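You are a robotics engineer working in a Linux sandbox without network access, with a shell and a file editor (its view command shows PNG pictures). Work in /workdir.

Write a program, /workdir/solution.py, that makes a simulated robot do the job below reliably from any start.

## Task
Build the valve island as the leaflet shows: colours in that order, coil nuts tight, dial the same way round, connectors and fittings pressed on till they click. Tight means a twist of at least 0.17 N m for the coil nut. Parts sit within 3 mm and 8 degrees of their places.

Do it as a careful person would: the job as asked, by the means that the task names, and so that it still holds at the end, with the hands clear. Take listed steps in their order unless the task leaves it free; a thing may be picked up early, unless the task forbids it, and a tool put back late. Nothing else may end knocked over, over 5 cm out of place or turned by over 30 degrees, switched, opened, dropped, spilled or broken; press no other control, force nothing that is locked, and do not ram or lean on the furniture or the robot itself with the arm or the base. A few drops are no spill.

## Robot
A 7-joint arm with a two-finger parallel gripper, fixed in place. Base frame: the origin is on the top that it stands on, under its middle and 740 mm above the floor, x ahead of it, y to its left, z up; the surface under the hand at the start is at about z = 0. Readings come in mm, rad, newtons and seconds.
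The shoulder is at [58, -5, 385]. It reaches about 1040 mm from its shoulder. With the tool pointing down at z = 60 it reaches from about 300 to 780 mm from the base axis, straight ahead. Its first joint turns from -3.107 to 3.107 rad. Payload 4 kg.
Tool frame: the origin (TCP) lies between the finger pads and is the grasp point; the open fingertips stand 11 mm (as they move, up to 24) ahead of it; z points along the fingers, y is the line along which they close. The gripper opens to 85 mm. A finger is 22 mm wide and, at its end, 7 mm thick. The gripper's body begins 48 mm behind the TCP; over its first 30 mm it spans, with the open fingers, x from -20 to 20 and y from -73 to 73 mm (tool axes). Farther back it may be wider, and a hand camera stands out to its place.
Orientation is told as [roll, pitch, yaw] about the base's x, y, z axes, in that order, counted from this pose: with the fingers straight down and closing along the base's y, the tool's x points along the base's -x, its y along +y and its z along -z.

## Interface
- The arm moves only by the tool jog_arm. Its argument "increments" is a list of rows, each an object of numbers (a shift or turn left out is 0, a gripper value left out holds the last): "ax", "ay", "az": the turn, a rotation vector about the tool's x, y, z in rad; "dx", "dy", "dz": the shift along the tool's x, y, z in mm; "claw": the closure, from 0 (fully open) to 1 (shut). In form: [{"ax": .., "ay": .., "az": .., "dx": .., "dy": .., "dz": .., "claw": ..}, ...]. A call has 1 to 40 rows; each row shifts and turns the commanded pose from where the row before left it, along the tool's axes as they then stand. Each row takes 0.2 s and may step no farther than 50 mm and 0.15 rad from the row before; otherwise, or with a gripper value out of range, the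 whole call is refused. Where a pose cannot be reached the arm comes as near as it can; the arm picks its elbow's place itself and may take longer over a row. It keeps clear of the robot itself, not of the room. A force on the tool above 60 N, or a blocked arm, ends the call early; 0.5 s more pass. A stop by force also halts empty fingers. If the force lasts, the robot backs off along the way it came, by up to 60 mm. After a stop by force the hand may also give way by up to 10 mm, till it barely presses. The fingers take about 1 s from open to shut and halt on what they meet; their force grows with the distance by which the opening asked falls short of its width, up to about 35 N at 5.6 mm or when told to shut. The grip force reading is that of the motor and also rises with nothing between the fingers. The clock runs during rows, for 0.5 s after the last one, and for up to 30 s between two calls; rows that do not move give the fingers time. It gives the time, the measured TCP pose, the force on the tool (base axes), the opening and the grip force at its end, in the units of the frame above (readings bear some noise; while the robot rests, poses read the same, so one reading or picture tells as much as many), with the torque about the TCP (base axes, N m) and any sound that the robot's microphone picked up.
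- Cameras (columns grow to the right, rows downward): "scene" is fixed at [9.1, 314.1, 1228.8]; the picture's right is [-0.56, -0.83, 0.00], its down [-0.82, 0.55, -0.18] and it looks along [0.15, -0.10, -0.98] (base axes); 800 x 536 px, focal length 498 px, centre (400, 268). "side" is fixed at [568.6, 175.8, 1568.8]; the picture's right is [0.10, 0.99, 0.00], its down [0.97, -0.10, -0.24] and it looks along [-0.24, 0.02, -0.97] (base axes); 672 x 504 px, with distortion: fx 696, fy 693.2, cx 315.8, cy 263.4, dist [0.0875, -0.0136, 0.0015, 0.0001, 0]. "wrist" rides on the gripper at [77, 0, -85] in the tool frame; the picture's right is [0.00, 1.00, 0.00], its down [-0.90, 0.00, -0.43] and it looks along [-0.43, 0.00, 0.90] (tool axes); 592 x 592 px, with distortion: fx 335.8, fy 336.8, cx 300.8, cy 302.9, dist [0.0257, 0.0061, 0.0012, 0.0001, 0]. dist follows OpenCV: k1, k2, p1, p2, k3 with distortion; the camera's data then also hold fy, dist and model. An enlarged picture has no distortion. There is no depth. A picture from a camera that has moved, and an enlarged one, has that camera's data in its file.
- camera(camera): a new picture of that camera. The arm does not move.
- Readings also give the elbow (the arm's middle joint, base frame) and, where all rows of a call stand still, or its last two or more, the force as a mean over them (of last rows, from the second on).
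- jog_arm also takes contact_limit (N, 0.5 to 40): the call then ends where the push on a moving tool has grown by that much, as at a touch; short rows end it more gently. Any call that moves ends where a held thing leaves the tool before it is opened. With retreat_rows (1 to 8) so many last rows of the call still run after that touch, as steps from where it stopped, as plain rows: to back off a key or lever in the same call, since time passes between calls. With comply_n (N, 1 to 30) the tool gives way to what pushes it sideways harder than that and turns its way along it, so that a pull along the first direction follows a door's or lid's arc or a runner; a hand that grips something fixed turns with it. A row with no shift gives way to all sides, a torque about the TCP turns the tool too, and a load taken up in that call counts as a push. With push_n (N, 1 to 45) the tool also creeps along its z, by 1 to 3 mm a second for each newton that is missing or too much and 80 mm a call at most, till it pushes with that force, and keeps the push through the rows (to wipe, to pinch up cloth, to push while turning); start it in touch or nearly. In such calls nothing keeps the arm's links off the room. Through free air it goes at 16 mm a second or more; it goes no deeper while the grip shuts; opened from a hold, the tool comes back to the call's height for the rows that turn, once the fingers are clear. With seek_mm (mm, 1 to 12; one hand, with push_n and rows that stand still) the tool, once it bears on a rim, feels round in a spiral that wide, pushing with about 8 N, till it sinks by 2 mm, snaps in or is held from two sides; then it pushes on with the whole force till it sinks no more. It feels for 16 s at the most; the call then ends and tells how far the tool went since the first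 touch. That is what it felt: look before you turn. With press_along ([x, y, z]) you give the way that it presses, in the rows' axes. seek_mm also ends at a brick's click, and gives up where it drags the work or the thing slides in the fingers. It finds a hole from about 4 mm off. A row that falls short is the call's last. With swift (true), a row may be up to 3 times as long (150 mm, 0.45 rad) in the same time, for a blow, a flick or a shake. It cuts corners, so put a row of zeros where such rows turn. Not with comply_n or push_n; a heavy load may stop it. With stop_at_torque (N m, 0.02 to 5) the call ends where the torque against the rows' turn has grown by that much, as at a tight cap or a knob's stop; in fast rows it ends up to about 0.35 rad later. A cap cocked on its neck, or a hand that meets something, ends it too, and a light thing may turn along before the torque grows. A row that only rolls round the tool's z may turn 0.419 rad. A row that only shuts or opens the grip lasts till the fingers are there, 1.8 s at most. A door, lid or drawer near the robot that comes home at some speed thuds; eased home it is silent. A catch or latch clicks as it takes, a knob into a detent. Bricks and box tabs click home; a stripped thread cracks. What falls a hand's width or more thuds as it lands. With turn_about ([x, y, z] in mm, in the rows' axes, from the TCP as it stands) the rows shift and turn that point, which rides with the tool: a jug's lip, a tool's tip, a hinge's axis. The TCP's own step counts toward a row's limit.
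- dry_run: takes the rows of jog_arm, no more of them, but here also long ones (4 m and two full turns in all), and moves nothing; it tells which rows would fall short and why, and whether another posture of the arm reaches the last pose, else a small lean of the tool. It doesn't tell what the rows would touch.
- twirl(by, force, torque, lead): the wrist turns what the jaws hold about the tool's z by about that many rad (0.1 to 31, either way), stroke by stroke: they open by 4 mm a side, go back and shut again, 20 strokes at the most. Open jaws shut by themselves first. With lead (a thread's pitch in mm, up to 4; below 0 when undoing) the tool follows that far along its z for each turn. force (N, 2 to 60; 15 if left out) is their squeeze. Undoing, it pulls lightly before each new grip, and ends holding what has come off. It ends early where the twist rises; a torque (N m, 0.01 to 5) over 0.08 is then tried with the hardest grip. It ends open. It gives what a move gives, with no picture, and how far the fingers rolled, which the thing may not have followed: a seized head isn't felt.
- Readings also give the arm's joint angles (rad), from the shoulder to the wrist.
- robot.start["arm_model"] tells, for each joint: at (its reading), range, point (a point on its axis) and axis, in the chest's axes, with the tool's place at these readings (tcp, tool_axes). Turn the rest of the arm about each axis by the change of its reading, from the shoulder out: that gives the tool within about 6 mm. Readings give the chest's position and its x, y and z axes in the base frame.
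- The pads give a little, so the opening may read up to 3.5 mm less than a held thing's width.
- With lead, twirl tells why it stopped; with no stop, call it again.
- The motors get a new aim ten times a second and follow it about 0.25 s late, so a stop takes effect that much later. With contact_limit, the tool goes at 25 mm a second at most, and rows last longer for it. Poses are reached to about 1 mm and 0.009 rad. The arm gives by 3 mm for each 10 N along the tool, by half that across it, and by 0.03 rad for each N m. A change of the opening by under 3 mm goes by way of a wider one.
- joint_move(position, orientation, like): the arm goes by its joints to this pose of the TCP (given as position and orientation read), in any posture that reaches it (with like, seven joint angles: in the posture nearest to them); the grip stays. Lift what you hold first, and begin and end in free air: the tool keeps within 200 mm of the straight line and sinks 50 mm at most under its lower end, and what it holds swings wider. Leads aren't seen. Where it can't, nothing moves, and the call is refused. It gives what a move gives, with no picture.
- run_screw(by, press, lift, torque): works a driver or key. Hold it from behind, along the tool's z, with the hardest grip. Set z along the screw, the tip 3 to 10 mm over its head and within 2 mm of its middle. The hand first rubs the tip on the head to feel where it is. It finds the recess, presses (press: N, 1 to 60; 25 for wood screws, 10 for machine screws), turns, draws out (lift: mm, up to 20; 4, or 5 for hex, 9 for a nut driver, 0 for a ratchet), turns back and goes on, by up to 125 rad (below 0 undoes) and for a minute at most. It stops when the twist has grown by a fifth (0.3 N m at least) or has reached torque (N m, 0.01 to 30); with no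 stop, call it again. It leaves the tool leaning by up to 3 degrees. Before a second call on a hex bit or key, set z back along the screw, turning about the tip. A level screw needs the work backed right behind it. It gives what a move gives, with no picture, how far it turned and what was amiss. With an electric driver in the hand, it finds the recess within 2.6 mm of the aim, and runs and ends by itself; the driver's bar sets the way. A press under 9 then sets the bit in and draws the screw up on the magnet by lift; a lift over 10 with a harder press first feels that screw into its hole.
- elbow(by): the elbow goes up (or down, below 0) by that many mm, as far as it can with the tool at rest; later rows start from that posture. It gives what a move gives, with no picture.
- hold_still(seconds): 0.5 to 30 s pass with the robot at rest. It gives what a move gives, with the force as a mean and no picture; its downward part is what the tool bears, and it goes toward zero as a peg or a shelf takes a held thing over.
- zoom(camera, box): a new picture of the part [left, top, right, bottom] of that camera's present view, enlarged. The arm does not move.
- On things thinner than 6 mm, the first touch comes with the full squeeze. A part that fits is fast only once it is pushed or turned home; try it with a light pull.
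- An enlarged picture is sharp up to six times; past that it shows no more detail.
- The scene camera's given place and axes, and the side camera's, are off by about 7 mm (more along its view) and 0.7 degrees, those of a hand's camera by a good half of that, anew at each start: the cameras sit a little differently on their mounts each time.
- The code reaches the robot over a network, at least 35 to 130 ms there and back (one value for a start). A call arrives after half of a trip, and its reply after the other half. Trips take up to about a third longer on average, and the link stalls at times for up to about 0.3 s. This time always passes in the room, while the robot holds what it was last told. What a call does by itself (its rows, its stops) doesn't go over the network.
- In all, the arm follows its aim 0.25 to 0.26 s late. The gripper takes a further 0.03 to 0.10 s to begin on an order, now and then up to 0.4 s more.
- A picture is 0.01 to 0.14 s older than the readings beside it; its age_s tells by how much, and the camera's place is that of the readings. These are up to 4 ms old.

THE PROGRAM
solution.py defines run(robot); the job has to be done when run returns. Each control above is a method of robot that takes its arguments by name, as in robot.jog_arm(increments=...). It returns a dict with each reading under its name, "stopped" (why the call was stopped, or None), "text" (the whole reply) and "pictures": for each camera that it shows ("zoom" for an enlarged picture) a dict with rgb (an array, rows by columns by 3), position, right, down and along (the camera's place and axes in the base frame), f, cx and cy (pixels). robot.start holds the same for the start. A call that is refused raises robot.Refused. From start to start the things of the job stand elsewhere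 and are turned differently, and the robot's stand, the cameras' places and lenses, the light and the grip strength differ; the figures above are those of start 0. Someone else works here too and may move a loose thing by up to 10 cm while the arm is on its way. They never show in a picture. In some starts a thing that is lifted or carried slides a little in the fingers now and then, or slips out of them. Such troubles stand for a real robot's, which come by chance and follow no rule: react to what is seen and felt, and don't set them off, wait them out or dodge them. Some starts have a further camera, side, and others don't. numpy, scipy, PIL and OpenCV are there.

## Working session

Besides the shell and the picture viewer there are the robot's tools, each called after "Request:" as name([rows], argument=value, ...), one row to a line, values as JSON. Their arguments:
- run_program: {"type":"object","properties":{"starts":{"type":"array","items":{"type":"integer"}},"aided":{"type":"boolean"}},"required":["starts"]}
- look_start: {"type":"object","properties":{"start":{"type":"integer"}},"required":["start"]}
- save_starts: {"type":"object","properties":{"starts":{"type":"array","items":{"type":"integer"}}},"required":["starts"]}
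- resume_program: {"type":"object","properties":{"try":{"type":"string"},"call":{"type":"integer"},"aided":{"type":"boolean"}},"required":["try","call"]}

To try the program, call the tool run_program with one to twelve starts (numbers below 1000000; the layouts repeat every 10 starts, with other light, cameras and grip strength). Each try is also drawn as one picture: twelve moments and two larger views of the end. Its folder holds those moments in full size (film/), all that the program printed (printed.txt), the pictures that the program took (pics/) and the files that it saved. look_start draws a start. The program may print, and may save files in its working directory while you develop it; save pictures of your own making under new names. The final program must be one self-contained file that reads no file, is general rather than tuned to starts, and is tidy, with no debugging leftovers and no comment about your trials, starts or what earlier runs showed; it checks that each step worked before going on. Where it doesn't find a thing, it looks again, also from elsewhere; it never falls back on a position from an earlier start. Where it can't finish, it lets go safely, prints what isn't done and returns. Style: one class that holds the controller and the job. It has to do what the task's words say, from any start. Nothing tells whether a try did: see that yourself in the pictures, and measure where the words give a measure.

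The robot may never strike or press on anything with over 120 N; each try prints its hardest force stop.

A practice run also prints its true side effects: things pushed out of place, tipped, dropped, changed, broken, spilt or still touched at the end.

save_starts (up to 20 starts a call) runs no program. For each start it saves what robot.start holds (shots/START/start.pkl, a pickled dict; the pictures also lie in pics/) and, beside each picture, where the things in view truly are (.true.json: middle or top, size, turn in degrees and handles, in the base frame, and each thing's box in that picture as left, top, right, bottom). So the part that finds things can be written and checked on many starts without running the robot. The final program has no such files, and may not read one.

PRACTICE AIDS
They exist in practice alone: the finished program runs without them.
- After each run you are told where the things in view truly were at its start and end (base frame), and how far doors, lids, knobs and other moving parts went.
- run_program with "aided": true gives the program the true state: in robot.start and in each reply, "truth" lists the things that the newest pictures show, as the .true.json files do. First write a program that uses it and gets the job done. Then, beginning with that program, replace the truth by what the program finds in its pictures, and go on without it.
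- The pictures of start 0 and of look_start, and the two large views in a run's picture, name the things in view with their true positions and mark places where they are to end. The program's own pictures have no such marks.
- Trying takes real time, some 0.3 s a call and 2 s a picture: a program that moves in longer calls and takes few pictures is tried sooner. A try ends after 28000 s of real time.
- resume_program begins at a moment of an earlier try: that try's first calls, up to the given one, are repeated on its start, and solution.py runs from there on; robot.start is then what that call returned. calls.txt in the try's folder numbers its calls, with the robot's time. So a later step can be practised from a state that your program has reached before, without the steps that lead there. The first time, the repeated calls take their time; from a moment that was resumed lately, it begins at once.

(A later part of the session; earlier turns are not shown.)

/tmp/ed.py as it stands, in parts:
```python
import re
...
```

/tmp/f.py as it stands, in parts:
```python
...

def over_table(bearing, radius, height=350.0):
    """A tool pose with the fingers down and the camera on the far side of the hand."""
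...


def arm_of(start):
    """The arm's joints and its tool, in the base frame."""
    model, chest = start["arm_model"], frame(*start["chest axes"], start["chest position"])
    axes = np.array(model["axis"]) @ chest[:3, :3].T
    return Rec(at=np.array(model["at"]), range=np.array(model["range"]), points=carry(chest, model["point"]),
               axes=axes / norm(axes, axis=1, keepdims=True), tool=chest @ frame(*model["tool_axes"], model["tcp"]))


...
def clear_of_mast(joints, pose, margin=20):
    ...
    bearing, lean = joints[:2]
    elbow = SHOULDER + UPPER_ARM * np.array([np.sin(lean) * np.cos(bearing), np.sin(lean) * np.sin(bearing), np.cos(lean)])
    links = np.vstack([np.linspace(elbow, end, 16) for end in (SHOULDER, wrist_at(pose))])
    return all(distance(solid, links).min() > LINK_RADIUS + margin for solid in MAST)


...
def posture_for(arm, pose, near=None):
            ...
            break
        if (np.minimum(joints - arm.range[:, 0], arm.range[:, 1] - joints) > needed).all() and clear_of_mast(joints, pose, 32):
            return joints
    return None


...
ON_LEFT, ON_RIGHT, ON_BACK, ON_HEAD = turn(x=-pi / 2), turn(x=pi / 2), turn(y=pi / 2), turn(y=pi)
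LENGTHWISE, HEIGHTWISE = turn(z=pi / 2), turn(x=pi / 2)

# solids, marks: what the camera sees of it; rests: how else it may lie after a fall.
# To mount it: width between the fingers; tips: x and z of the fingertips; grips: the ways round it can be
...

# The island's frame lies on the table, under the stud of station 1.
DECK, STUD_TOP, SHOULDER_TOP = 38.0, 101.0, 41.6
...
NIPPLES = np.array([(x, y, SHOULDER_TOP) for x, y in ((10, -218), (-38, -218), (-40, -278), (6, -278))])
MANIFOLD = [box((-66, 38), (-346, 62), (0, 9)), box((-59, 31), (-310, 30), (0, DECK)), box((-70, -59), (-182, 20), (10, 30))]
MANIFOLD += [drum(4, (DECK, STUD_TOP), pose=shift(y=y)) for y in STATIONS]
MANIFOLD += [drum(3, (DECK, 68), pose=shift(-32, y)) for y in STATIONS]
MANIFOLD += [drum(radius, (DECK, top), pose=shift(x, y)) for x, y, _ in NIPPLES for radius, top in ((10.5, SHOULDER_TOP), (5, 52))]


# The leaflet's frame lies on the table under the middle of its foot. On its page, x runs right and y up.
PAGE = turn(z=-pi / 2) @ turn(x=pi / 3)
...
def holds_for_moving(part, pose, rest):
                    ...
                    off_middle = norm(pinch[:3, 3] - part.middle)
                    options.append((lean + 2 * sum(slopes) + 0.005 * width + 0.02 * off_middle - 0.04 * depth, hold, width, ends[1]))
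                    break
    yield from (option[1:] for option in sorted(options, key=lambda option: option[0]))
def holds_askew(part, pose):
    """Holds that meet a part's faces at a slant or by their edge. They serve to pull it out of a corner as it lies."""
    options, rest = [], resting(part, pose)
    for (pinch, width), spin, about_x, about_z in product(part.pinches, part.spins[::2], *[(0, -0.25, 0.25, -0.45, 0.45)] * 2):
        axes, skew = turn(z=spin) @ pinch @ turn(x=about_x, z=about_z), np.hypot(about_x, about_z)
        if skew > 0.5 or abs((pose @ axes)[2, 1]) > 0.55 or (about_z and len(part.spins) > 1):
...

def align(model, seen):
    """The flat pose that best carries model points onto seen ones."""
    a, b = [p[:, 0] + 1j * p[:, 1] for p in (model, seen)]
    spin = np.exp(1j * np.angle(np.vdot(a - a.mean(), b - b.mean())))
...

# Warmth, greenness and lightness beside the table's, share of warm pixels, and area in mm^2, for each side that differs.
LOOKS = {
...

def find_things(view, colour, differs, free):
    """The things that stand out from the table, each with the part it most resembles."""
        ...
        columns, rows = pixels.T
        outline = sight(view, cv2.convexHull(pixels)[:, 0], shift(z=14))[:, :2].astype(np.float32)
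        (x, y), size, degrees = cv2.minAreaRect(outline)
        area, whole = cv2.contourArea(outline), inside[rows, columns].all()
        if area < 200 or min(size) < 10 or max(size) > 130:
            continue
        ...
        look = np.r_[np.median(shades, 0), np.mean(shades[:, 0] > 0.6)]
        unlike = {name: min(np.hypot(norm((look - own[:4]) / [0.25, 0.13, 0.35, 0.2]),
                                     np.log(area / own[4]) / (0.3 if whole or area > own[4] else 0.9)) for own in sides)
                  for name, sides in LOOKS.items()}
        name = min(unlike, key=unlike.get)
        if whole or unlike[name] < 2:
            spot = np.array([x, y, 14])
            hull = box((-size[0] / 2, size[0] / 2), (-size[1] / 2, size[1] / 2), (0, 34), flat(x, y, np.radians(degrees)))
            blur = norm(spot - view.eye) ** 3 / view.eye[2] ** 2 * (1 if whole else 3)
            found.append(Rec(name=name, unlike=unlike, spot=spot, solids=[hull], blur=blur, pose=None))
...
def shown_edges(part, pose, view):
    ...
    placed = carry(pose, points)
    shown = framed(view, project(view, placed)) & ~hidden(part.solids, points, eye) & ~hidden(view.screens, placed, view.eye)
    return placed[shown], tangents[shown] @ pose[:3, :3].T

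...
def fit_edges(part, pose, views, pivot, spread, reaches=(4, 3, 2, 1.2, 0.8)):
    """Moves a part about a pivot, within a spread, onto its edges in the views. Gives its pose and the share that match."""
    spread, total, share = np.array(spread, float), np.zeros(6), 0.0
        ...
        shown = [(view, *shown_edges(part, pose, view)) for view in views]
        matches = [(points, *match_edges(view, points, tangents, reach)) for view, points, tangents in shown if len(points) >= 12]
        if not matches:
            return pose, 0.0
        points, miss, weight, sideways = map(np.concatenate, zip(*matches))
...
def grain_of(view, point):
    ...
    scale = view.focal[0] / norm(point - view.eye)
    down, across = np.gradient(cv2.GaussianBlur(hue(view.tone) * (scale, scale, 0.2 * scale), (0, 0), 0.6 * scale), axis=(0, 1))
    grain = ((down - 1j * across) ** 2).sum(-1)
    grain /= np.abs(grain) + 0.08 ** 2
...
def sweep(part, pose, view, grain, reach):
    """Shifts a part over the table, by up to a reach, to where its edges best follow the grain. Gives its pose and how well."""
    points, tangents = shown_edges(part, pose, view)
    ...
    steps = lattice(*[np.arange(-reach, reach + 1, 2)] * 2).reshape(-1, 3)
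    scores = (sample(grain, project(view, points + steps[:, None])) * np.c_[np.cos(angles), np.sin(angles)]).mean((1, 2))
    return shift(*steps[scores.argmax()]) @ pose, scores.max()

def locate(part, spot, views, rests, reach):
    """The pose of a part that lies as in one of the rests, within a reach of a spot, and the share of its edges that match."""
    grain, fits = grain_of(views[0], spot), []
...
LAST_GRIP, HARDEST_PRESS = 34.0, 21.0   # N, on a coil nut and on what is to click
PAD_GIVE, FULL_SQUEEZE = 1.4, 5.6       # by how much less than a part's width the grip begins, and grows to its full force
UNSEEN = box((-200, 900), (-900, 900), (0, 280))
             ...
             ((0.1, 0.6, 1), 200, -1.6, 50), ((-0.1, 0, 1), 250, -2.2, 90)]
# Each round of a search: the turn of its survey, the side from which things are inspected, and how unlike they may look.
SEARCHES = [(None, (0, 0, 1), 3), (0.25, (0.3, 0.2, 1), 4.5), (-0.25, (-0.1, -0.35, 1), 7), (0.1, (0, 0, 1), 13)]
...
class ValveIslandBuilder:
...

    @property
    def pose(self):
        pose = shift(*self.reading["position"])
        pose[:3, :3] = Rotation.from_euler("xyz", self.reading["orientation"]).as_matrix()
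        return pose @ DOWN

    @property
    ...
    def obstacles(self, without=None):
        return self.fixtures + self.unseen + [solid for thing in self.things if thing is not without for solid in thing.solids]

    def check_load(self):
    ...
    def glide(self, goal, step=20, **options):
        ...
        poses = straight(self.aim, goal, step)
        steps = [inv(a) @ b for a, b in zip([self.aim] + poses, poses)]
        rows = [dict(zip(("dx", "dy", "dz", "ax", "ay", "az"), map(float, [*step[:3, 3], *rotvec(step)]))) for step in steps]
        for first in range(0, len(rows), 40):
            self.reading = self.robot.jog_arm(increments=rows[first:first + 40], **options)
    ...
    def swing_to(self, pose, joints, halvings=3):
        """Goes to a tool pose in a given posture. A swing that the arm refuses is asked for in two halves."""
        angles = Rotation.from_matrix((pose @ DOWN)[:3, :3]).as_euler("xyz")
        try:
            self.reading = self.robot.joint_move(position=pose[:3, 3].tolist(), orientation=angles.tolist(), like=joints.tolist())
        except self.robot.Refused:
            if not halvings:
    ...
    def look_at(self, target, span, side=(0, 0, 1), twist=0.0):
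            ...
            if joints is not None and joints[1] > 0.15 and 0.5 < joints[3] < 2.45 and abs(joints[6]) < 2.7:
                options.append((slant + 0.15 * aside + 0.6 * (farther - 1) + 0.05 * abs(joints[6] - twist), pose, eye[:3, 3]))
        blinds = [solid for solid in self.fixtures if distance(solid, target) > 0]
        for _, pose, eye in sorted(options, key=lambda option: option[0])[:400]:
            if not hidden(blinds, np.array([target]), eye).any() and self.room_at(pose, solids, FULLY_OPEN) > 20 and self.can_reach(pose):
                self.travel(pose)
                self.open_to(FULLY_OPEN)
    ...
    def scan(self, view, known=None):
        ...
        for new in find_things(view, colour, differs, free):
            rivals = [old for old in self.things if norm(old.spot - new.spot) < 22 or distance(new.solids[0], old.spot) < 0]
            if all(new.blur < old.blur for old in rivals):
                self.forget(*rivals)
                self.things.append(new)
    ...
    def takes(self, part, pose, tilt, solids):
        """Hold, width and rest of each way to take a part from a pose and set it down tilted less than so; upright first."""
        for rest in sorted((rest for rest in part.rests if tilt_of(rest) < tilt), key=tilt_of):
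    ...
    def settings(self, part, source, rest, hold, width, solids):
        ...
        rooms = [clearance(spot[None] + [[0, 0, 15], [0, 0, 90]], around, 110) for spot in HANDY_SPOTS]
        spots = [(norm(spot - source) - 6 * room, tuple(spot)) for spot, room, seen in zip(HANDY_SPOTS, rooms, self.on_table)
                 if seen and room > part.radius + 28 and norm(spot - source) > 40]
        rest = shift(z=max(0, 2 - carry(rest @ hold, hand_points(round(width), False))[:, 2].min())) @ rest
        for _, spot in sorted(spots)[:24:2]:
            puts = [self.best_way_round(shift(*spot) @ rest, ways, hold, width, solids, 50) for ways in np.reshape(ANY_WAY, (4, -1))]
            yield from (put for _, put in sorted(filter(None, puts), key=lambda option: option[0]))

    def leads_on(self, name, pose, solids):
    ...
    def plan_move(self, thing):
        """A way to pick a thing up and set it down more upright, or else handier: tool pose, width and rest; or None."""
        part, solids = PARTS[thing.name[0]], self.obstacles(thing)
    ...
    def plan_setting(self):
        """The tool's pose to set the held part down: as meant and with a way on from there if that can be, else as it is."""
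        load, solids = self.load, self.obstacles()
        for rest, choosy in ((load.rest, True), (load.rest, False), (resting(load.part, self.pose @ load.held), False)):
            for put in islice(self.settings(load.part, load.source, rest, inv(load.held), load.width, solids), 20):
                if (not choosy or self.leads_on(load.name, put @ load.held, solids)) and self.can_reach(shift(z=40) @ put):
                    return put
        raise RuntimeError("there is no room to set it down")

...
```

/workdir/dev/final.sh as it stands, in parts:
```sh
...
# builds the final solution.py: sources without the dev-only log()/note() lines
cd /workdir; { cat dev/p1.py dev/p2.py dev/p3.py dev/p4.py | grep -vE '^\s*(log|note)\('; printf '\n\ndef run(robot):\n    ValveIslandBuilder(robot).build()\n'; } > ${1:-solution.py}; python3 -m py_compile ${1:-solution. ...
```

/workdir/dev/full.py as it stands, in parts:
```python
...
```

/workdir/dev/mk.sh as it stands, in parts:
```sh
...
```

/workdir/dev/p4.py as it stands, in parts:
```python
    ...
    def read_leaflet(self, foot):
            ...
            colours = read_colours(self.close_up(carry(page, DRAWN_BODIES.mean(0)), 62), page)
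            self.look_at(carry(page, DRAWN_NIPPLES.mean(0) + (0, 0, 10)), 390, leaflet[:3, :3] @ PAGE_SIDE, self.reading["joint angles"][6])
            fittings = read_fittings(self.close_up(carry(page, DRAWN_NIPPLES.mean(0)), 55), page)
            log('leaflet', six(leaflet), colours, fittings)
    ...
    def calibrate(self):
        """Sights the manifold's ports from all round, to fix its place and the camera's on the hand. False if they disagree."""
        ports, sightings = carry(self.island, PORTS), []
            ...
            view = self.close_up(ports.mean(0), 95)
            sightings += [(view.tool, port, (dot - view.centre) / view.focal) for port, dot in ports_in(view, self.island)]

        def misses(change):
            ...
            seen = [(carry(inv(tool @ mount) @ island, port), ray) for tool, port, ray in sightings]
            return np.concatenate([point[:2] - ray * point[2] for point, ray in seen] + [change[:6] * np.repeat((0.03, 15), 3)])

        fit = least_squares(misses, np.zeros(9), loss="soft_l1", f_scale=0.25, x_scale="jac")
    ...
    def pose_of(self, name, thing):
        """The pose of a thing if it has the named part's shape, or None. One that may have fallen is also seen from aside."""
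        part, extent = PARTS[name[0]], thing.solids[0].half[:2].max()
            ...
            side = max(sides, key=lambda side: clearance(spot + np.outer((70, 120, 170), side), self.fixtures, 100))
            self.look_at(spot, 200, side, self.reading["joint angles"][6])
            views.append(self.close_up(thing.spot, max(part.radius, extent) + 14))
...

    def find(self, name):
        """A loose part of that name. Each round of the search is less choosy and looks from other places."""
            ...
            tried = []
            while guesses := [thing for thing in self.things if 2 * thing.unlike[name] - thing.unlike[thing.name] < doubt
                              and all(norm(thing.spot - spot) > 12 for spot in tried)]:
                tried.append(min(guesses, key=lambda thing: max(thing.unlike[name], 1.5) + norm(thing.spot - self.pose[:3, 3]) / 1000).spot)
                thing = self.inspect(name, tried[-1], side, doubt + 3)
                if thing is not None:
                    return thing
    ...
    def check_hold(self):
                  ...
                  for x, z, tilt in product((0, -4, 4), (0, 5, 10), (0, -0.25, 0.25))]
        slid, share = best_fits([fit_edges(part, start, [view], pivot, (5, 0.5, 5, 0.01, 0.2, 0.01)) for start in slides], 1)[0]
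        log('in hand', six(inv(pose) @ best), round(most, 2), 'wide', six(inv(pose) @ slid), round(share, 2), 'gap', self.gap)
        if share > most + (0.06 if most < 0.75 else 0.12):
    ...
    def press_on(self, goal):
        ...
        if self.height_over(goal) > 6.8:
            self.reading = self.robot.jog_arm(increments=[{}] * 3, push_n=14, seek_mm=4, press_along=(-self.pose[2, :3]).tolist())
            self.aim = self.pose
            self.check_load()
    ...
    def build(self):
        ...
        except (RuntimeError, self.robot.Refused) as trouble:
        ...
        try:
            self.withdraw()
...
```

```bash
cd /workdir; for i in 1 2 3 4; do cp dev/p$i.py dev/p${i}_034.py; done; cat > /tmp/e.py <<'E'
import sys; sys.path.insert(0,'/tmp')
from ed import sub
f='dev/p1.py'
sub(f,'''    elbow = SHOULDER + UPPER_ARM * np.array([np.sin(lean) * np.cos(bearing), np.sin(lean) * np.sin(bearing), np.cos(lean)])
''','''    elbow = SHOULDER + carry(turn(z=bearing) @ turn(y=lean), (0, 0, UPPER_ARM))
''')
sub(f,'''        if (np.minimum(joints - arm.range[:, 0], arm.range[:, 1] - joints) > needed).all() and clear_of_mast(joints, pose, 32):
''','''        to_limits = np.minimum(joints - arm.range[:, 0], arm.range[:, 1] - joints)
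        if (to_limits > needed).all() and clear_of_mast(joints, pose, 32):
''')
s=open(f).read()
a=s.index('# solids, marks: what the camera'); b=s.index("# The island's frame lies on the table")
s=s[:a]+'''
def model(solids, marks, rests, width, tips, grips, entry, pinches, alike=(0,), spins=(0,), lean=0.4, slack=20):
    """What is known of a kind of part.

    solids, marks: what the camera sees of it; rests: how else it may lie after a fall.
    To mount it: width between the fingers; tips: x and z of the fingertips; grips: the ways round it can be held;
    alike: turns that leave it the same; entry: how far over its seat it meets the stud, plug or nipple;
    lean: how far the hand may lean on it; slack: how far the wrist keeps from the end of its reach at the seat.
    To move it: pinches, each a frame with y along the closing fingers and a width; spins: turns that leave them alike.
    """
    points = np.vstack([skin(solid, 5) for solid in solids] + [solid.corners for solid in solids])
    middle = (points.min(0) + points.max(0)) / 2
    part = Rec(solids=solids, marks=marks, points=points, middle=middle, radius=norm(points - middle, axis=1).max(),
               width=width, tips=tips, grips=grips, alike=alike, entry=entry, lean=lean, slack=slack,
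               pinches=pinches, spins=spins)
    part.rests = [resting(part, pose) for pose in [np.eye(4), *rests]]
    return part


PARTS = {
    "body": model(
        solids=[box((-46.9, 18.8), (-14.85, 14.85), (0, 24)), drum(4.5, (47, 49.2), pose=shift(z=12.2) @ FORWARD)],
        marks=[circle(r, z, shift(x), round(9 * r)) for r, x in ((4.5, 0), (3.5, -32)) for z in (0, 24)],
        rests=[ON_LEFT, ON_BACK], width=30, tips=[(-22, 10), (-28, 10), (-33, 10)], grips=ENDWAYS, entry=63,
        pinches=[(shift(-15.2, 0, 12.2) @ LENGTHWISE, 68)]
        + [(shift(x, 0, 12) @ axes, width) for x in (-14, 5, -33) for axes, width in ((ACROSS, 30), (HEIGHTWISE, 24))]),
    "coil": model(
        solids=[box((-17, 16.9), (-13.8, 13.8), (0, 29.9)), box((-47, -17), (-13.7, 13.7), (0, 13.7)),
                box((-35.7, -30.5), (-5, 5), (13.7, 22.6))],
        marks=[circle(4.4, z, count=40) for z in (0, 29.9)],
        rests=[ON_LEFT, ON_RIGHT, ON_BACK, turn(y=-2.77), ON_HEAD],
        width=28, tips=[(-5, 10), (-2, 16)], grips=ENDWAYS, entry=39,
        pinches=[(shift(-4, 0, 14), 28), (shift(-30, 0, 8), 28), (shift(-15, 0, 9) @ LENGTHWISE, 64),
                 (shift(-4, 0, 15) @ HEIGHTWISE, 30)]),
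    "nut": model(
        solids=[drum(11.45, (0, 14))], marks=[circle(4.3, z, count=40) for z in (0, 14)], rests=[ON_BACK, ON_HEAD],
        width=23.5, tips=[(0, 2.5), (0, 5)], grips=(pi,), alike=ANY_WAY, entry=9, lean=0.035, slack=0,
        pinches=[(shift(z=7), 23.5), (shift(z=7) @ HEIGHTWISE, 14)], spins=ANY_WAY),
    "connector": model(
        solids=[box((-10.9, 10.9), (-10.9, 10.9), (0, 26)), drum(5.9, (10.9, 19), 4.3, shift(z=17) @ FORWARD)],
        marks=[circle(3.4, 26)], rests=[turn(y=-1.0), ON_LEFT, ON_RIGHT, ON_BACK, ON_HEAD],
        width=22, tips=[(0, 7), (0, 12)], grips=ENDWAYS, entry=9,
        pinches=[(shift(z=13), 22), (shift(-4, 0, 17) @ LENGTHWISE, 30), (shift(z=13) @ HEIGHTWISE, 26)]),
    "silencer": model(
        solids=[drum(9.4, (0, 12.2)), drum(9.1, (12.2, 32.3), 7.6)], marks=[], rests=[turn(y=1.66), ON_HEAD],
        width=19, tips=[(0, 3), (0, 7)], grips=(pi,), alike=ANY_WAY, entry=10,
        pinches=[(shift(z=13), 19), (shift(z=16) @ HEIGHTWISE, 32)], spins=ANY_WAY),
    "cap": model(
        solids=[drum(9.9, (0, 20)), drum(11.3, (20, 23.6))], marks=[], rests=[turn(y=1.5), ON_HEAD],
        width=22.5, tips=[(0, 8), (0, 13)], grips=(pi,), alike=ANY_WAY, entry=10,
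        pinches=[(shift(z=13), 21.5), (shift(z=12) @ HEIGHTWISE, 24)], spins=ANY_WAY),
    "gauge": model(
        solids=[drum(10.6, (0, 13.9)), drum(18.9, (13.9, 29.4))],
        marks=[circle(17.1, 29.4), *outline((-13.6, -9.6), (-4, 4), 29.4),
               *outline((2, 12.4), (-0.6, 0.6), 29.4, turn(z=0.75 * pi))],
        rests=[turn(y=1.03), ON_BACK, ON_HEAD], width=38, tips=[(0, 13), (0, 17)], grips=ANY_WAY, entry=10,
        pinches=[(shift(z=21), 38), (shift(z=14.7) @ HEIGHTWISE, 29)], spins=ANY_WAY),
}

'''+s[b:]
open(f,'w').write(s)
sub(f,"LENGTHWISE, HEIGHTWISE = turn(z=pi / 2), turn(x=pi / 2)","ACROSS, LENGTHWISE, HEIGHTWISE = turn(), turn(z=pi / 2), turn(x=pi / 2)")
sub(f,'''MANIFOLD = [box((-66, 38), (-346, 62), (0, 9)), box((-59, 31), (-310, 30), (0, DECK)), box((-70, -59), (-182, 20), (10, 30))]
MANIFOLD += [drum(4, (DECK, STUD_TOP), pose=shift(y=y)) for y in STATIONS]
MANIFOLD += [drum(3, (DECK, 68), pose=shift(-32, y)) for y in STATIONS]
MANIFOLD += [drum(radius, (DECK, top), pose=shift(x, y)) for x, y, _ in NIPPLES for radius, top in ((10.5, SHOULDER_TOP), (5, 52))]

''','''MANIFOLD = [box((-66, 38), (-346, 62), (0, 9)), box((-59, 31), (-310, 30), (0, DECK)),
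            box((-70, -59), (-182, 20), (10, 30)),
            *[drum(4, (DECK, STUD_TOP), pose=shift(y=y)) for y in STATIONS],
            *[drum(3, (DECK, 68), pose=shift(-32, y)) for y in STATIONS],
            *[drum(10.5, (DECK, SHOULDER_TOP), pose=shift(x, y)) for x, y, _ in NIPPLES],
            *[drum(5, (DECK, 52), pose=shift(x, y)) for x, y, _ in NIPPLES]]
''')
sub(f,'''                    options.append((lean + 2 * sum(slopes) + 0.005 * width + 0.02 * off_middle - 0.04 * depth, hold, width, ends[1]))
''','''                    cost = lean + 2 * sum(slopes) + 0.005 * width + 0.02 * off_middle - 0.04 * depth
                    options.append((cost, hold, width, ends[1]))
''')
sub(f,'''    options, rest = [], resting(part, pose)
    for (pinch, width), spin, about_x, about_z in product(part.pinches, part.spins[::2], *[(0, -0.25, 0.25, -0.45, 0.45)] * 2):
''','''    options, rest, slants = [], resting(part, pose), (0, -0.25, 0.25, -0.45, 0.45)
    for (pinch, width), spin, about_x, about_z in product(part.pinches, part.spins[::2], slants, slants):
''')
sub(f,'''    model, chest = start["arm_model"], frame(*start["chest axes"], start["chest position"])
    axes = np.array(model["axis"]) @ chest[:3, :3].T
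    return Rec(at=np.array(model["at"]), range=np.array(model["range"]), points=carry(chest, model["point"]),
               axes=axes / norm(axes, axis=1, keepdims=True), tool=chest @ frame(*model["tool_axes"], model["tcp"]))
''','''    given, chest = start["arm_model"], frame(*start["chest axes"], start["chest position"])
    axes = np.array(given["axis"]) @ chest[:3, :3].T
    return Rec(at=np.array(given["at"]), range=np.array(given["range"]), points=carry(chest, given["point"]),
               axes=axes / norm(axes, axis=1, keepdims=True), tool=chest @ frame(*given["tool_axes"], given["tcp"]))
''')
f='dev/p2.py'
sub(f,'''def align(model, seen):
    """The flat pose that best carries model points onto seen ones."""
    a, b = [p[:, 0] + 1j * p[:, 1] for p in (model, seen)]''','''def align(known, seen):
    """The flat pose that best carries known points onto seen ones."""
    a, b = [p[:, 0] + 1j * p[:, 1] for p in (known, seen)]''')
sub(f,"# Warmth, greenness and lightness beside the table's, share of warm pixels, and area in mm^2, for each side that differs.","# For each side of a part: warmth, greenness and lightness beside the table's, share of warm pixels, and area in mm^2.")
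sub(f,'''        outline = sight(view, cv2.convexHull(pixels)[:, 0], shift(z=14))[:, :2].astype(np.float32)
        (x, y), size, degrees = cv2.minAreaRect(outline)
        area, whole = cv2.contourArea(outline), inside[rows, columns].all()
''','''        rim = sight(view, cv2.convexHull(pixels)[:, 0], shift(z=14))[:, :2].astype(np.float32)
        (x, y), size, degrees = cv2.minAreaRect(rim)
        area, whole = cv2.contourArea(rim), inside[rows, columns].all()
''')
sub(f,'''        unlike = {name: min(np.hypot(norm((look - own[:4]) / [0.25, 0.13, 0.35, 0.2]),
                                     np.log(area / own[4]) / (0.3 if whole or area > own[4] else 0.9)) for own in sides)
                  for name, sides in LOOKS.items()}
''','''        unlike = {name: min(unlikeness(look, area, whole, side) for side in sides) for name, sides in LOOKS.items()}
''')
sub(f,'''def find_things(view''','''def unlikeness(look, area, whole, side):
    """How unlike one side of a part a patch looks. One that is not seen whole may well be smaller."""
    leeway = 0.3 if whole or area > side[4] else 0.9
    return np.hypot(norm((look - side[:4]) / [0.25, 0.13, 0.35, 0.2]), np.log(area / side[4]) / leeway)


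def find_things(view''')
sub(f,'''            hull = box((-size[0] / 2, size[0] / 2), (-size[1] / 2, size[1] / 2), (0, 34), flat(x, y, np.radians(degrees)))
''','''            hull = box(*np.outer(size, (-0.5, 0.5)), (0, 34), flat(x, y, np.radians(degrees)))
''')
sub(f,'''    shown = framed(view, project(view, placed)) & ~hidden(part.solids, points, eye) & ~hidden(view.screens, placed, view.eye)
''','''    covered = hidden(part.solids, points, eye) | hidden(view.screens, placed, view.eye)
    shown = framed(view, project(view, placed)) & ~covered
''')
sub(f,'''"""Moves a part about a pivot, within a spread, onto its edges in the views. Gives its pose and the share that match."""''','''"""Moves a part about a pivot, within a spread, onto its edges in views. Gives its pose and the share that match."""''')
sub(f,'''        matches = [(points, *match_edges(view, points, tangents, reach)) for view, points, tangents in shown if len(points) >= 12]
''','''        matches = [(points, *match_edges(view, points, tangents, reach))
                   for view, points, tangents in shown if len(points) >= 12]
''')
sub(f,'''    down, across = np.gradient(cv2.GaussianBlur(hue(view.tone) * (scale, scale, 0.2 * scale), (0, 0), 0.6 * scale), axis=(0, 1))
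''','''    blurred = cv2.GaussianBlur(hue(view.tone) * (scale, scale, 0.2 * scale), (0, 0), 0.6 * scale)
    down, across = np.gradient(blurred, axis=(0, 1))
''')
sub(f,'''"""Shifts a part over the table, by up to a reach, to where its edges best follow the grain. Gives its pose and how well."""''','''"""Shifts a part by up to a reach, to where its edges best follow the grain. Gives its pose and how well they do."""''')
sub(f,'''    scores = (sample(grain, project(view, points + steps[:, None])) * np.c_[np.cos(angles), np.sin(angles)]).mean((1, 2))
''','''    under_edges = sample(grain, project(view, points + steps[:, None]))
    scores = (under_edges * np.c_[np.cos(angles), np.sin(angles)]).mean((1, 2))
''')
sub(f,'''"""The pose of a part that lies as in one of the rests, within a reach of a spot, and the share of its edges that match."""''','''"""The pose of a part that lies as in one of the rests, within reach of a spot, and the share of edges that match."""''')
f='dev/p3.py'
sub(f,"# by how much less than a part's width the grip begins, and grows to its full force","# how far inside a part's width the grip begins; how much farther it is full")
sub(f,"# Each round of a search: the turn of its survey, the side from which things are inspected, and how unlike they may look.","# Each round of a search: the turn of its survey, the side from which things are seen, and how unlike they may look.")
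sub(f,'''        return self.fixtures + self.unseen + [solid for thing in self.things if thing is not without for solid in thing.solids]
''','''        loose = [solid for thing in self.things if thing is not without for solid in thing.solids]
        return self.fixtures + self.unseen + loose
''')
sub(f,'''        steps = [inv(a) @ b for a, b in zip([self.aim] + poses, poses)]
        rows = [dict(zip(("dx", "dy", "dz", "ax", "ay", "az"), map(float, [*step[:3, 3], *rotvec(step)]))) for step in steps]
''','''        rows = [row_of(inv(a) @ b) for a, b in zip([self.aim] + poses, poses)]
''')
sub('dev/p1.py','''def over_table(''','''def row_of(step):
    """A step of the tool as a row for jog_arm."""
    return dict(zip(("dx", "dy", "dz", "ax", "ay", "az"), map(float, [*step[:3, 3], *rotvec(step)])))


def over_table(''')
sub(f,'''        angles = Rotation.from_matrix((pose @ DOWN)[:3, :3]).as_euler("xyz")
        try:
            self.reading = self.robot.joint_move(position=pose[:3, 3].tolist(), orientation=angles.tolist(), like=joints.tolist())
''','''        angles = Rotation.from_matrix((pose @ DOWN)[:3, :3]).as_euler("xyz").tolist()
        try:
            self.reading = self.robot.joint_move(position=pose[:3, 3].tolist(), orientation=angles, like=joints.tolist())
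''')
sub(f,'''                options.append((slant + 0.15 * aside + 0.6 * (farther - 1) + 0.05 * abs(joints[6] - twist), pose, eye[:3, 3]))
''','''                cost = slant + 0.15 * aside + 0.6 * (farther - 1) + 0.05 * abs(joints[6] - twist)
                options.append((cost, pose, eye[:3, 3]))
''')
sub(f,'''            if not hidden(blinds, np.array([target]), eye).any() and self.room_at(pose, solids, FULLY_OPEN) > 20 and self.can_reach(pose):
''','''            in_sight = not hidden(blinds, np.array([target]), eye).any()
            if in_sight and self.room_at(pose, solids, FULLY_OPEN) > 20 and self.can_reach(pose):
''')
sub(f,'''            rivals = [old for old in self.things if norm(old.spot - new.spot) < 22 or distance(new.solids[0], old.spot) < 0]
''','''            rivals = [old for old in self.things
                      if norm(old.spot - new.spot) < 22 or distance(new.solids[0], old.spot) < 0]
''')
sub(f,'''"""Hold, width and rest of each way to take a part from a pose and set it down tilted less than so; upright first."""''','''"""Hold, width and rest of each way to take a part and set it down tilted less than so; upright first."""''')
sub(f,'''        spots = [(norm(spot - source) - 6 * room, tuple(spot)) for spot, room, seen in zip(HANDY_SPOTS, rooms, self.on_table)
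''','''        spots = [(norm(spot - source) - 6 * room, tuple(spot))
                 for spot, room, seen in zip(HANDY_SPOTS, rooms, self.on_table)
''')
sub(f,'''            puts = [self.best_way_round(shift(*spot) @ rest, ways, hold, width, solids, 50) for ways in np.reshape(ANY_WAY, (4, -1))]
''','''            puts = [self.best_way_round(shift(*spot) @ rest, ways, hold, width, solids, 50)
                    for ways in np.reshape(ANY_WAY, (4, -1))]
''')
sub(f,'''"""A way to pick a thing up and set it down more upright, or else handier: tool pose, width and rest; or None."""''','''"""Tool pose, width and rest to pick a thing up and set it down more upright or handier; or None."""''')
sub(f,'''        """The tool's pose to set the held part down: as meant and with a way on from there if that can be, else as it is."""
        load, solids = self.load, self.obstacles()
        for rest, choosy in ((load.rest, True), (load.rest, False), (resting(load.part, self.pose @ load.held), False)):
            for put in islice(self.settings(load.part, load.source, rest, inv(load.held), load.width, solids), 20):
                if (not choosy or self.leads_on(load.name, put @ load.held, solids)) and self.can_reach(shift(z=40) @ put):
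                    return put
''','''        """The tool's pose to set the held part down: if it can be, as meant and with a way on; else as it is."""
        load, solids = self.load, self.obstacles()
        for rest, choosy in ((load.rest, True), (load.rest, False), (resting(load.part, self.pose @ load.held), False)):
            for put in islice(self.settings(load.part, load.source, rest, inv(load.held), load.width, solids), 20):
                serves = not choosy or self.leads_on(load.name, put @ load.held, solids)
                if serves and self.can_reach(shift(z=40) @ put):
                    return put
''')
f='dev/p4.py'
sub(f,'''            self.look_at(carry(page, DRAWN_NIPPLES.mean(0) + (0, 0, 10)), 390, leaflet[:3, :3] @ PAGE_SIDE, self.reading["joint angles"][6])
''','''            self.look_at(carry(page, DRAWN_NIPPLES.mean(0) + (0, 0, 10)), 390, leaflet[:3, :3] @ PAGE_SIDE, self.twist)
''')
sub(f,'''self.look_at(spot, 200, side, self.reading["joint angles"][6])''','''self.look_at(spot, 200, side, self.twist)''')
sub('dev/p3.py','''    @property
    def fixtures(self):''','''    @property
    def twist(self):
        return self.reading["joint angles"][6]

    @property
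    def fixtures(self):''')
sub(f,'''"""Sights the manifold's ports from all round, to fix its place and the camera's on the hand. False if they disagree."""''','''"""Sights the manifold's ports from all round, to fix its place and the camera's. False if they disagree."""''')
sub(f,'''            sightings += [(view.tool, port, (dot - view.centre) / view.focal) for port, dot in ports_in(view, self.island)]
''','''            for port, dot in ports_in(view, self.island):
                sightings.append((view.tool, port, (dot - view.centre) / view.focal))
''')
sub(f,'''            return np.concatenate([point[:2] - ray * point[2] for point, ray in seen] + [change[:6] * np.repeat((0.03, 15), 3)])
''','''            strain = change[:6] * np.repeat((0.03, 15), 3)
            return np.concatenate([point[:2] - ray * point[2] for point, ray in seen] + [strain])
''')
sub(f,'''"""The pose of a thing if it has the named part's shape, or None. One that may have fallen is also seen from aside."""''','''"""A thing's pose if it has the named part's shape, or None. One that may have fallen is also seen from aside."""''')
sub(f,'''            while guesses := [thing for thing in self.things if 2 * thing.unlike[name] - thing.unlike[thing.name] < doubt
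                              and all(norm(thing.spot - spot) > 12 for spot in tried)]:
                tried.append(min(guesses, key=lambda thing: max(thing.unlike[name], 1.5) + norm(thing.spot - self.pose[:3, 3]) / 1000).spot)
                thing = self.inspect(name, tried[-1], side, doubt + 3)
''','''            while (guess := self.best_guess(name, doubt, tried)) is not None:
                tried.append(guess.spot)
                thing = self.inspect(name, guess.spot, side, doubt + 3)
''')
sub(f,'''    def find(self, name):''','''    def best_guess(self, name, doubt, tried):
        """The likeliest and nearest thing to be the named part, away from the spots that were tried; or None."""
        guesses = [thing for thing in self.things if 2 * thing.unlike[name] - thing.unlike[thing.name] < doubt
                   and all(norm(thing.spot - spot) > 12 for spot in tried)]
        hand = self.pose[:3, 3]
        return min(guesses, key=lambda own: max(own.unlike[name], 1.5) + norm(own.spot - hand) / 1000, default=None)

    def find(self, name):''')
sub(f,'''        slid, share = best_fits([fit_edges(part, start, [view], pivot, (5, 0.5, 5, 0.01, 0.2, 0.01)) for start in slides], 1)[0]
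''','''        fits = [fit_edges(part, start, [view], pivot, (5, 0.5, 5, 0.01, 0.2, 0.01)) for start in slides]
        slid, share = best_fits(fits, 1)[0]
''')
sub(f,'''            self.reading = self.robot.jog_arm(increments=[{}] * 3, push_n=14, seek_mm=4, press_along=(-self.pose[2, :3]).tolist())
''','''            downward = (-self.pose[2, :3]).tolist()
            self.reading = self.robot.jog_arm(increments=[{}] * 3, push_n=14, seek_mm=4, press_along=downward)
''')
sub(f,'''            print(f"Stopped: {trouble}. Not mounted: {', '.join(title(name) for name, _ in self.steps) or 'all parts'}.")
''','''            left = ", ".join(title(name) for name, _ in self.steps) or "all parts"
            print(f"Stopped: {trouble}. Not mounted: {left}.")
''')
E
python3 /tmp/e.py; for f in dev/p[1-4].py; do awk -v f=$f 'length>120 && $0 !~ /^ *(log|note)\(/ {print substr(f,5,2)":"NR": "length": "$0}' $f; done | sed 's/:  */: /'; dev/final.sh /tmp/f.py
python3 - <<'E'
import ast,collections,re
src=open('/tmp/f.py').read(); t=ast.parse(src)
names=collections.Counter(n.id for n in ast.walk(t) if isinstance(n,ast.Name) and isinstance(n.ctx,ast.Load))+collections.Counter(n.attr for n in ast.walk(t) if isinstance(n,ast.Attribute) and isinstance(n.ctx,ast.Load))
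defs=[n.name for n in ast.walk(t) if isinstance(n,(ast.FunctionDef,ast.ClassDef))]+[n.id for s in t.body if isinstance(s,ast.Assign) for n in ast.walk(s) if isinstance(n,ast.Name) and isinstance(n.ctx,ast.Store)]+[a.asname or a.name for s in t.body if isinstance(s,(ast.Import,ast.ImportFrom)) for a in s.names]
print('unused', [d for d in defs if not names[d]])
for fn in ast.walk(t):
    if isinstance(fn,ast.FunctionDef):
        st={n.id for n in ast.walk(fn) if isinstance(n,ast.Name) and isinstance(n.ctx,ast.Store)}|{a.arg for a in fn.args.args}
        ld={n.id for n in ast.walk(fn) if isinstance(n,ast.Name) and isinstance(n.ctx,ast.Load)}
        u=st-ld-{'_','self'}
        if u: print(fn.name,u)
E
```

```text
p2:296: 121:     """The pose of a part that lies as in one of the rests, within reach of a spot, and the share of edges that match."""
p3:171: 121:             self.reading = self.robot.joint_move(position=pose[:3, 3].tolist(), orientation=angles, like=joints.tolist())
p4:96: 121:         """A thing's pose if it has the named part's shape, or None. One that may have fallen is also seen from aside."""
unused ['run', '__init__', '_', '_', '_']
```

```bash
cd /workdir; cat > /tmp/e.py <<'E'
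import sys; sys.path.insert(0,'/tmp')
from ed import sub
sub('dev/p2.py','"""The pose of a part that lies as in one of the rests, within reach of a spot, and the share of edges that match."""','"""The pose of a part that lies as in one of the rests, within reach of a spot, and how well its edges match."""')
sub('dev/p4.py','''"""A thing's pose if it has the named part's shape, or None. One that may have fallen is also seen from aside."""''','''"""A thing's pose if it has the named part's shape, or None. What may have fallen is also seen from aside."""''')
sub('dev/p3.py','''        angles = Rotation.from_matrix((pose @ DOWN)[:3, :3]).as_euler("xyz").tolist()
        try:
            self.reading = self.robot.joint_move(position=pose[:3, 3].tolist(), orientation=angles, like=joints.tolist())
''','''        place, angles = pose[:3, 3].tolist(), Rotation.from_matrix((pose @ DOWN)[:3, :3]).as_euler("xyz").tolist()
        try:
            self.reading = self.robot.joint_move(position=place, orientation=angles, like=joints.tolist())
''')
E
python3 /tmp/e.py; cat dev/replay.py | head -50; cat dev/stats.py | head -40
```

```text
"""exec this, then b = replay(run, upto, version): runs the program on the recorded replies till call `upto`."""
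import sys,pickle,glob,time,re,json,os,ast
sys.path.insert(0,'/workdir/dev')
VER=os.environ.get('VER','')
exec(''.join(open(f'/workdir/dev/p{i}{VER}.py').read() for i in (1,2,3,4)))
np.set_printoptions(precision=2, suppress=True, linewidth=220)
def six(T): return np.r_[T[:3, 3], np.degrees(rotvec(T))]
def log(*a):
    if os.environ.get('LOG'): print(*a)
def note(*a): pass
T0=0
class Halt(BaseException): pass
class Replay:
    class Refused(Exception): pass
    def __init__(s,run,upto):
        s.dir=d='/workdir/runs/'+run; s.n=0; s.upto=upto; L=open(d+'/log.txt').read()
        s.refused={int(m) for m in re.findall(r'REFUSED (\d+)',L)}
        s.files=iter(sorted([f for f in glob.glob(d+'/pics/*.png') if not os.path.basename(f).startswith('000_')],key=lambda f:int(os.path.basename(f).split('_')[0])))
        s.replies={}
        if os.path.exists(d+'/replies.pk'):
            s.start=pickle.load(open(d+'/start.pk','rb')); f=open(d+'/replies.pk','rb')
            while f.peek(1): n,k,l=pickle.load(f); s.replies[n]=(k,l)
        else:
            s.start=pickle.load(open(f'/workdir/shots/{run.split("start")[1]}/start.pkl','rb'))
            for m in re.finditer(r'^   (\d+) (\w+) \d+ .*? t (\S+) (\[.*?\]) (\[.*?\]) F (\[.*?\]) T \[.*?\] gap (\S+) \S+ q (\[.*?\]) (?:dq \S+)? (.*)$',L,re.M):
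                e=ast.literal_eval; t=m[9].strip()
                s.replies[int(m[1])]=(m[2],{'time':float(m[3]),'position':e(m[4]),'orientation':e(m[5]),'force':e(m[6]),'finger_gap':float(m[7]),'joint angles':e(m[8]),'text':t,'stopped':t if re.match('stopped|the ',t) else None})
    def __getattr__(s,k):
        def call(**a):
            s.n+=1
            if s.n>s.upto: raise Halt
            if s.n in s.refused: raise s.Refused()
            if k in('camera','zoom'):
                f=next(s.files); p=json.load(open(f[:-4]+'.json')); p['rgb']=cv2.imread(f)[...,::-1]
                return {'pictures':{'wrist':p,'zoom':p}}
            kk,l=s.replies.get(s.n,(None,None))
            if kk!=k: print('DIVERGED at',s.n,k,kk); raise Halt
            return l
        return call
def replay(run,upto,patch=None):
    b=ValveIslandBuilder(Replay(run,upto))
    if patch: patch(b)
    try: b.build()
    except Halt: pass
    return b
def save(b,f): 
    pickle.dump({k:v for k,v in vars(b).items() if k!='robot' and not callable(v)},open(f,'wb'))
import sys,glob,re,ast,numpy as np
for d in sorted(sum([glob.glob(f'/workdir/runs/{p}*') for p in sys.argv[1:]],[])):
    L=open(d+'/log.txt').read()
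    q=np.array([ast.literal_eval(m) for m in re.findall(r' q (\[.*?\])',L)])
    seeks=re.findall(r'^.*seek_mm.*$',L,re.M)
    print(d[-11:],'calls',len(q),'ref',L.count('REFUSED'),'|J3| %.2f |J5| %.2f'%(abs(q[:,2]).max(),abs(q[:,4]).max()),'J4>=2.53:',(q[:,3]>=2.53).sum(),'outreach',L.count('out of reach'),'seeks',[('snap' in s) for s in seeks],'clicks',L.count('\nclick '),'strokes',re.findall(r'strokes (\d+)',L),'F60',L.count('passed its limit'), 'prints',L.count('PRINT')-1)
```

```bash
cd /workdir; sed -i "s/'strokes',re.findall(r'strokes (\\\\d+)',L)/'nuts',L.count('\\\\nstrokes')/" dev/stats.py; python3 dev/stats.py 027_start61; time python3 - <<'E' 2>&1 | tail -5
exec(open('dev/replay.py').read())
b=replay('027_start61',2000); print(b.robot.n, len(b.steps))
E
dev/mk.sh dev/full.py; for i in 1 2 3 4; do cp dev/p$i.py dev/p${i}_035.py; done
```

```text
027_start61 calls 804 ref 0 |J3| 0.87 |J5| 1.40 J4>=2.53: 0 outreach 0 seeks [True, True] clicks 8 nuts 4 F60 0 prints 0
green body: the arm was stopped on its way
DIVERGED at 161 joint_move hold_still
161 18
real	0m26.881s
user	0m26.831s
sys	0m0.650s
```

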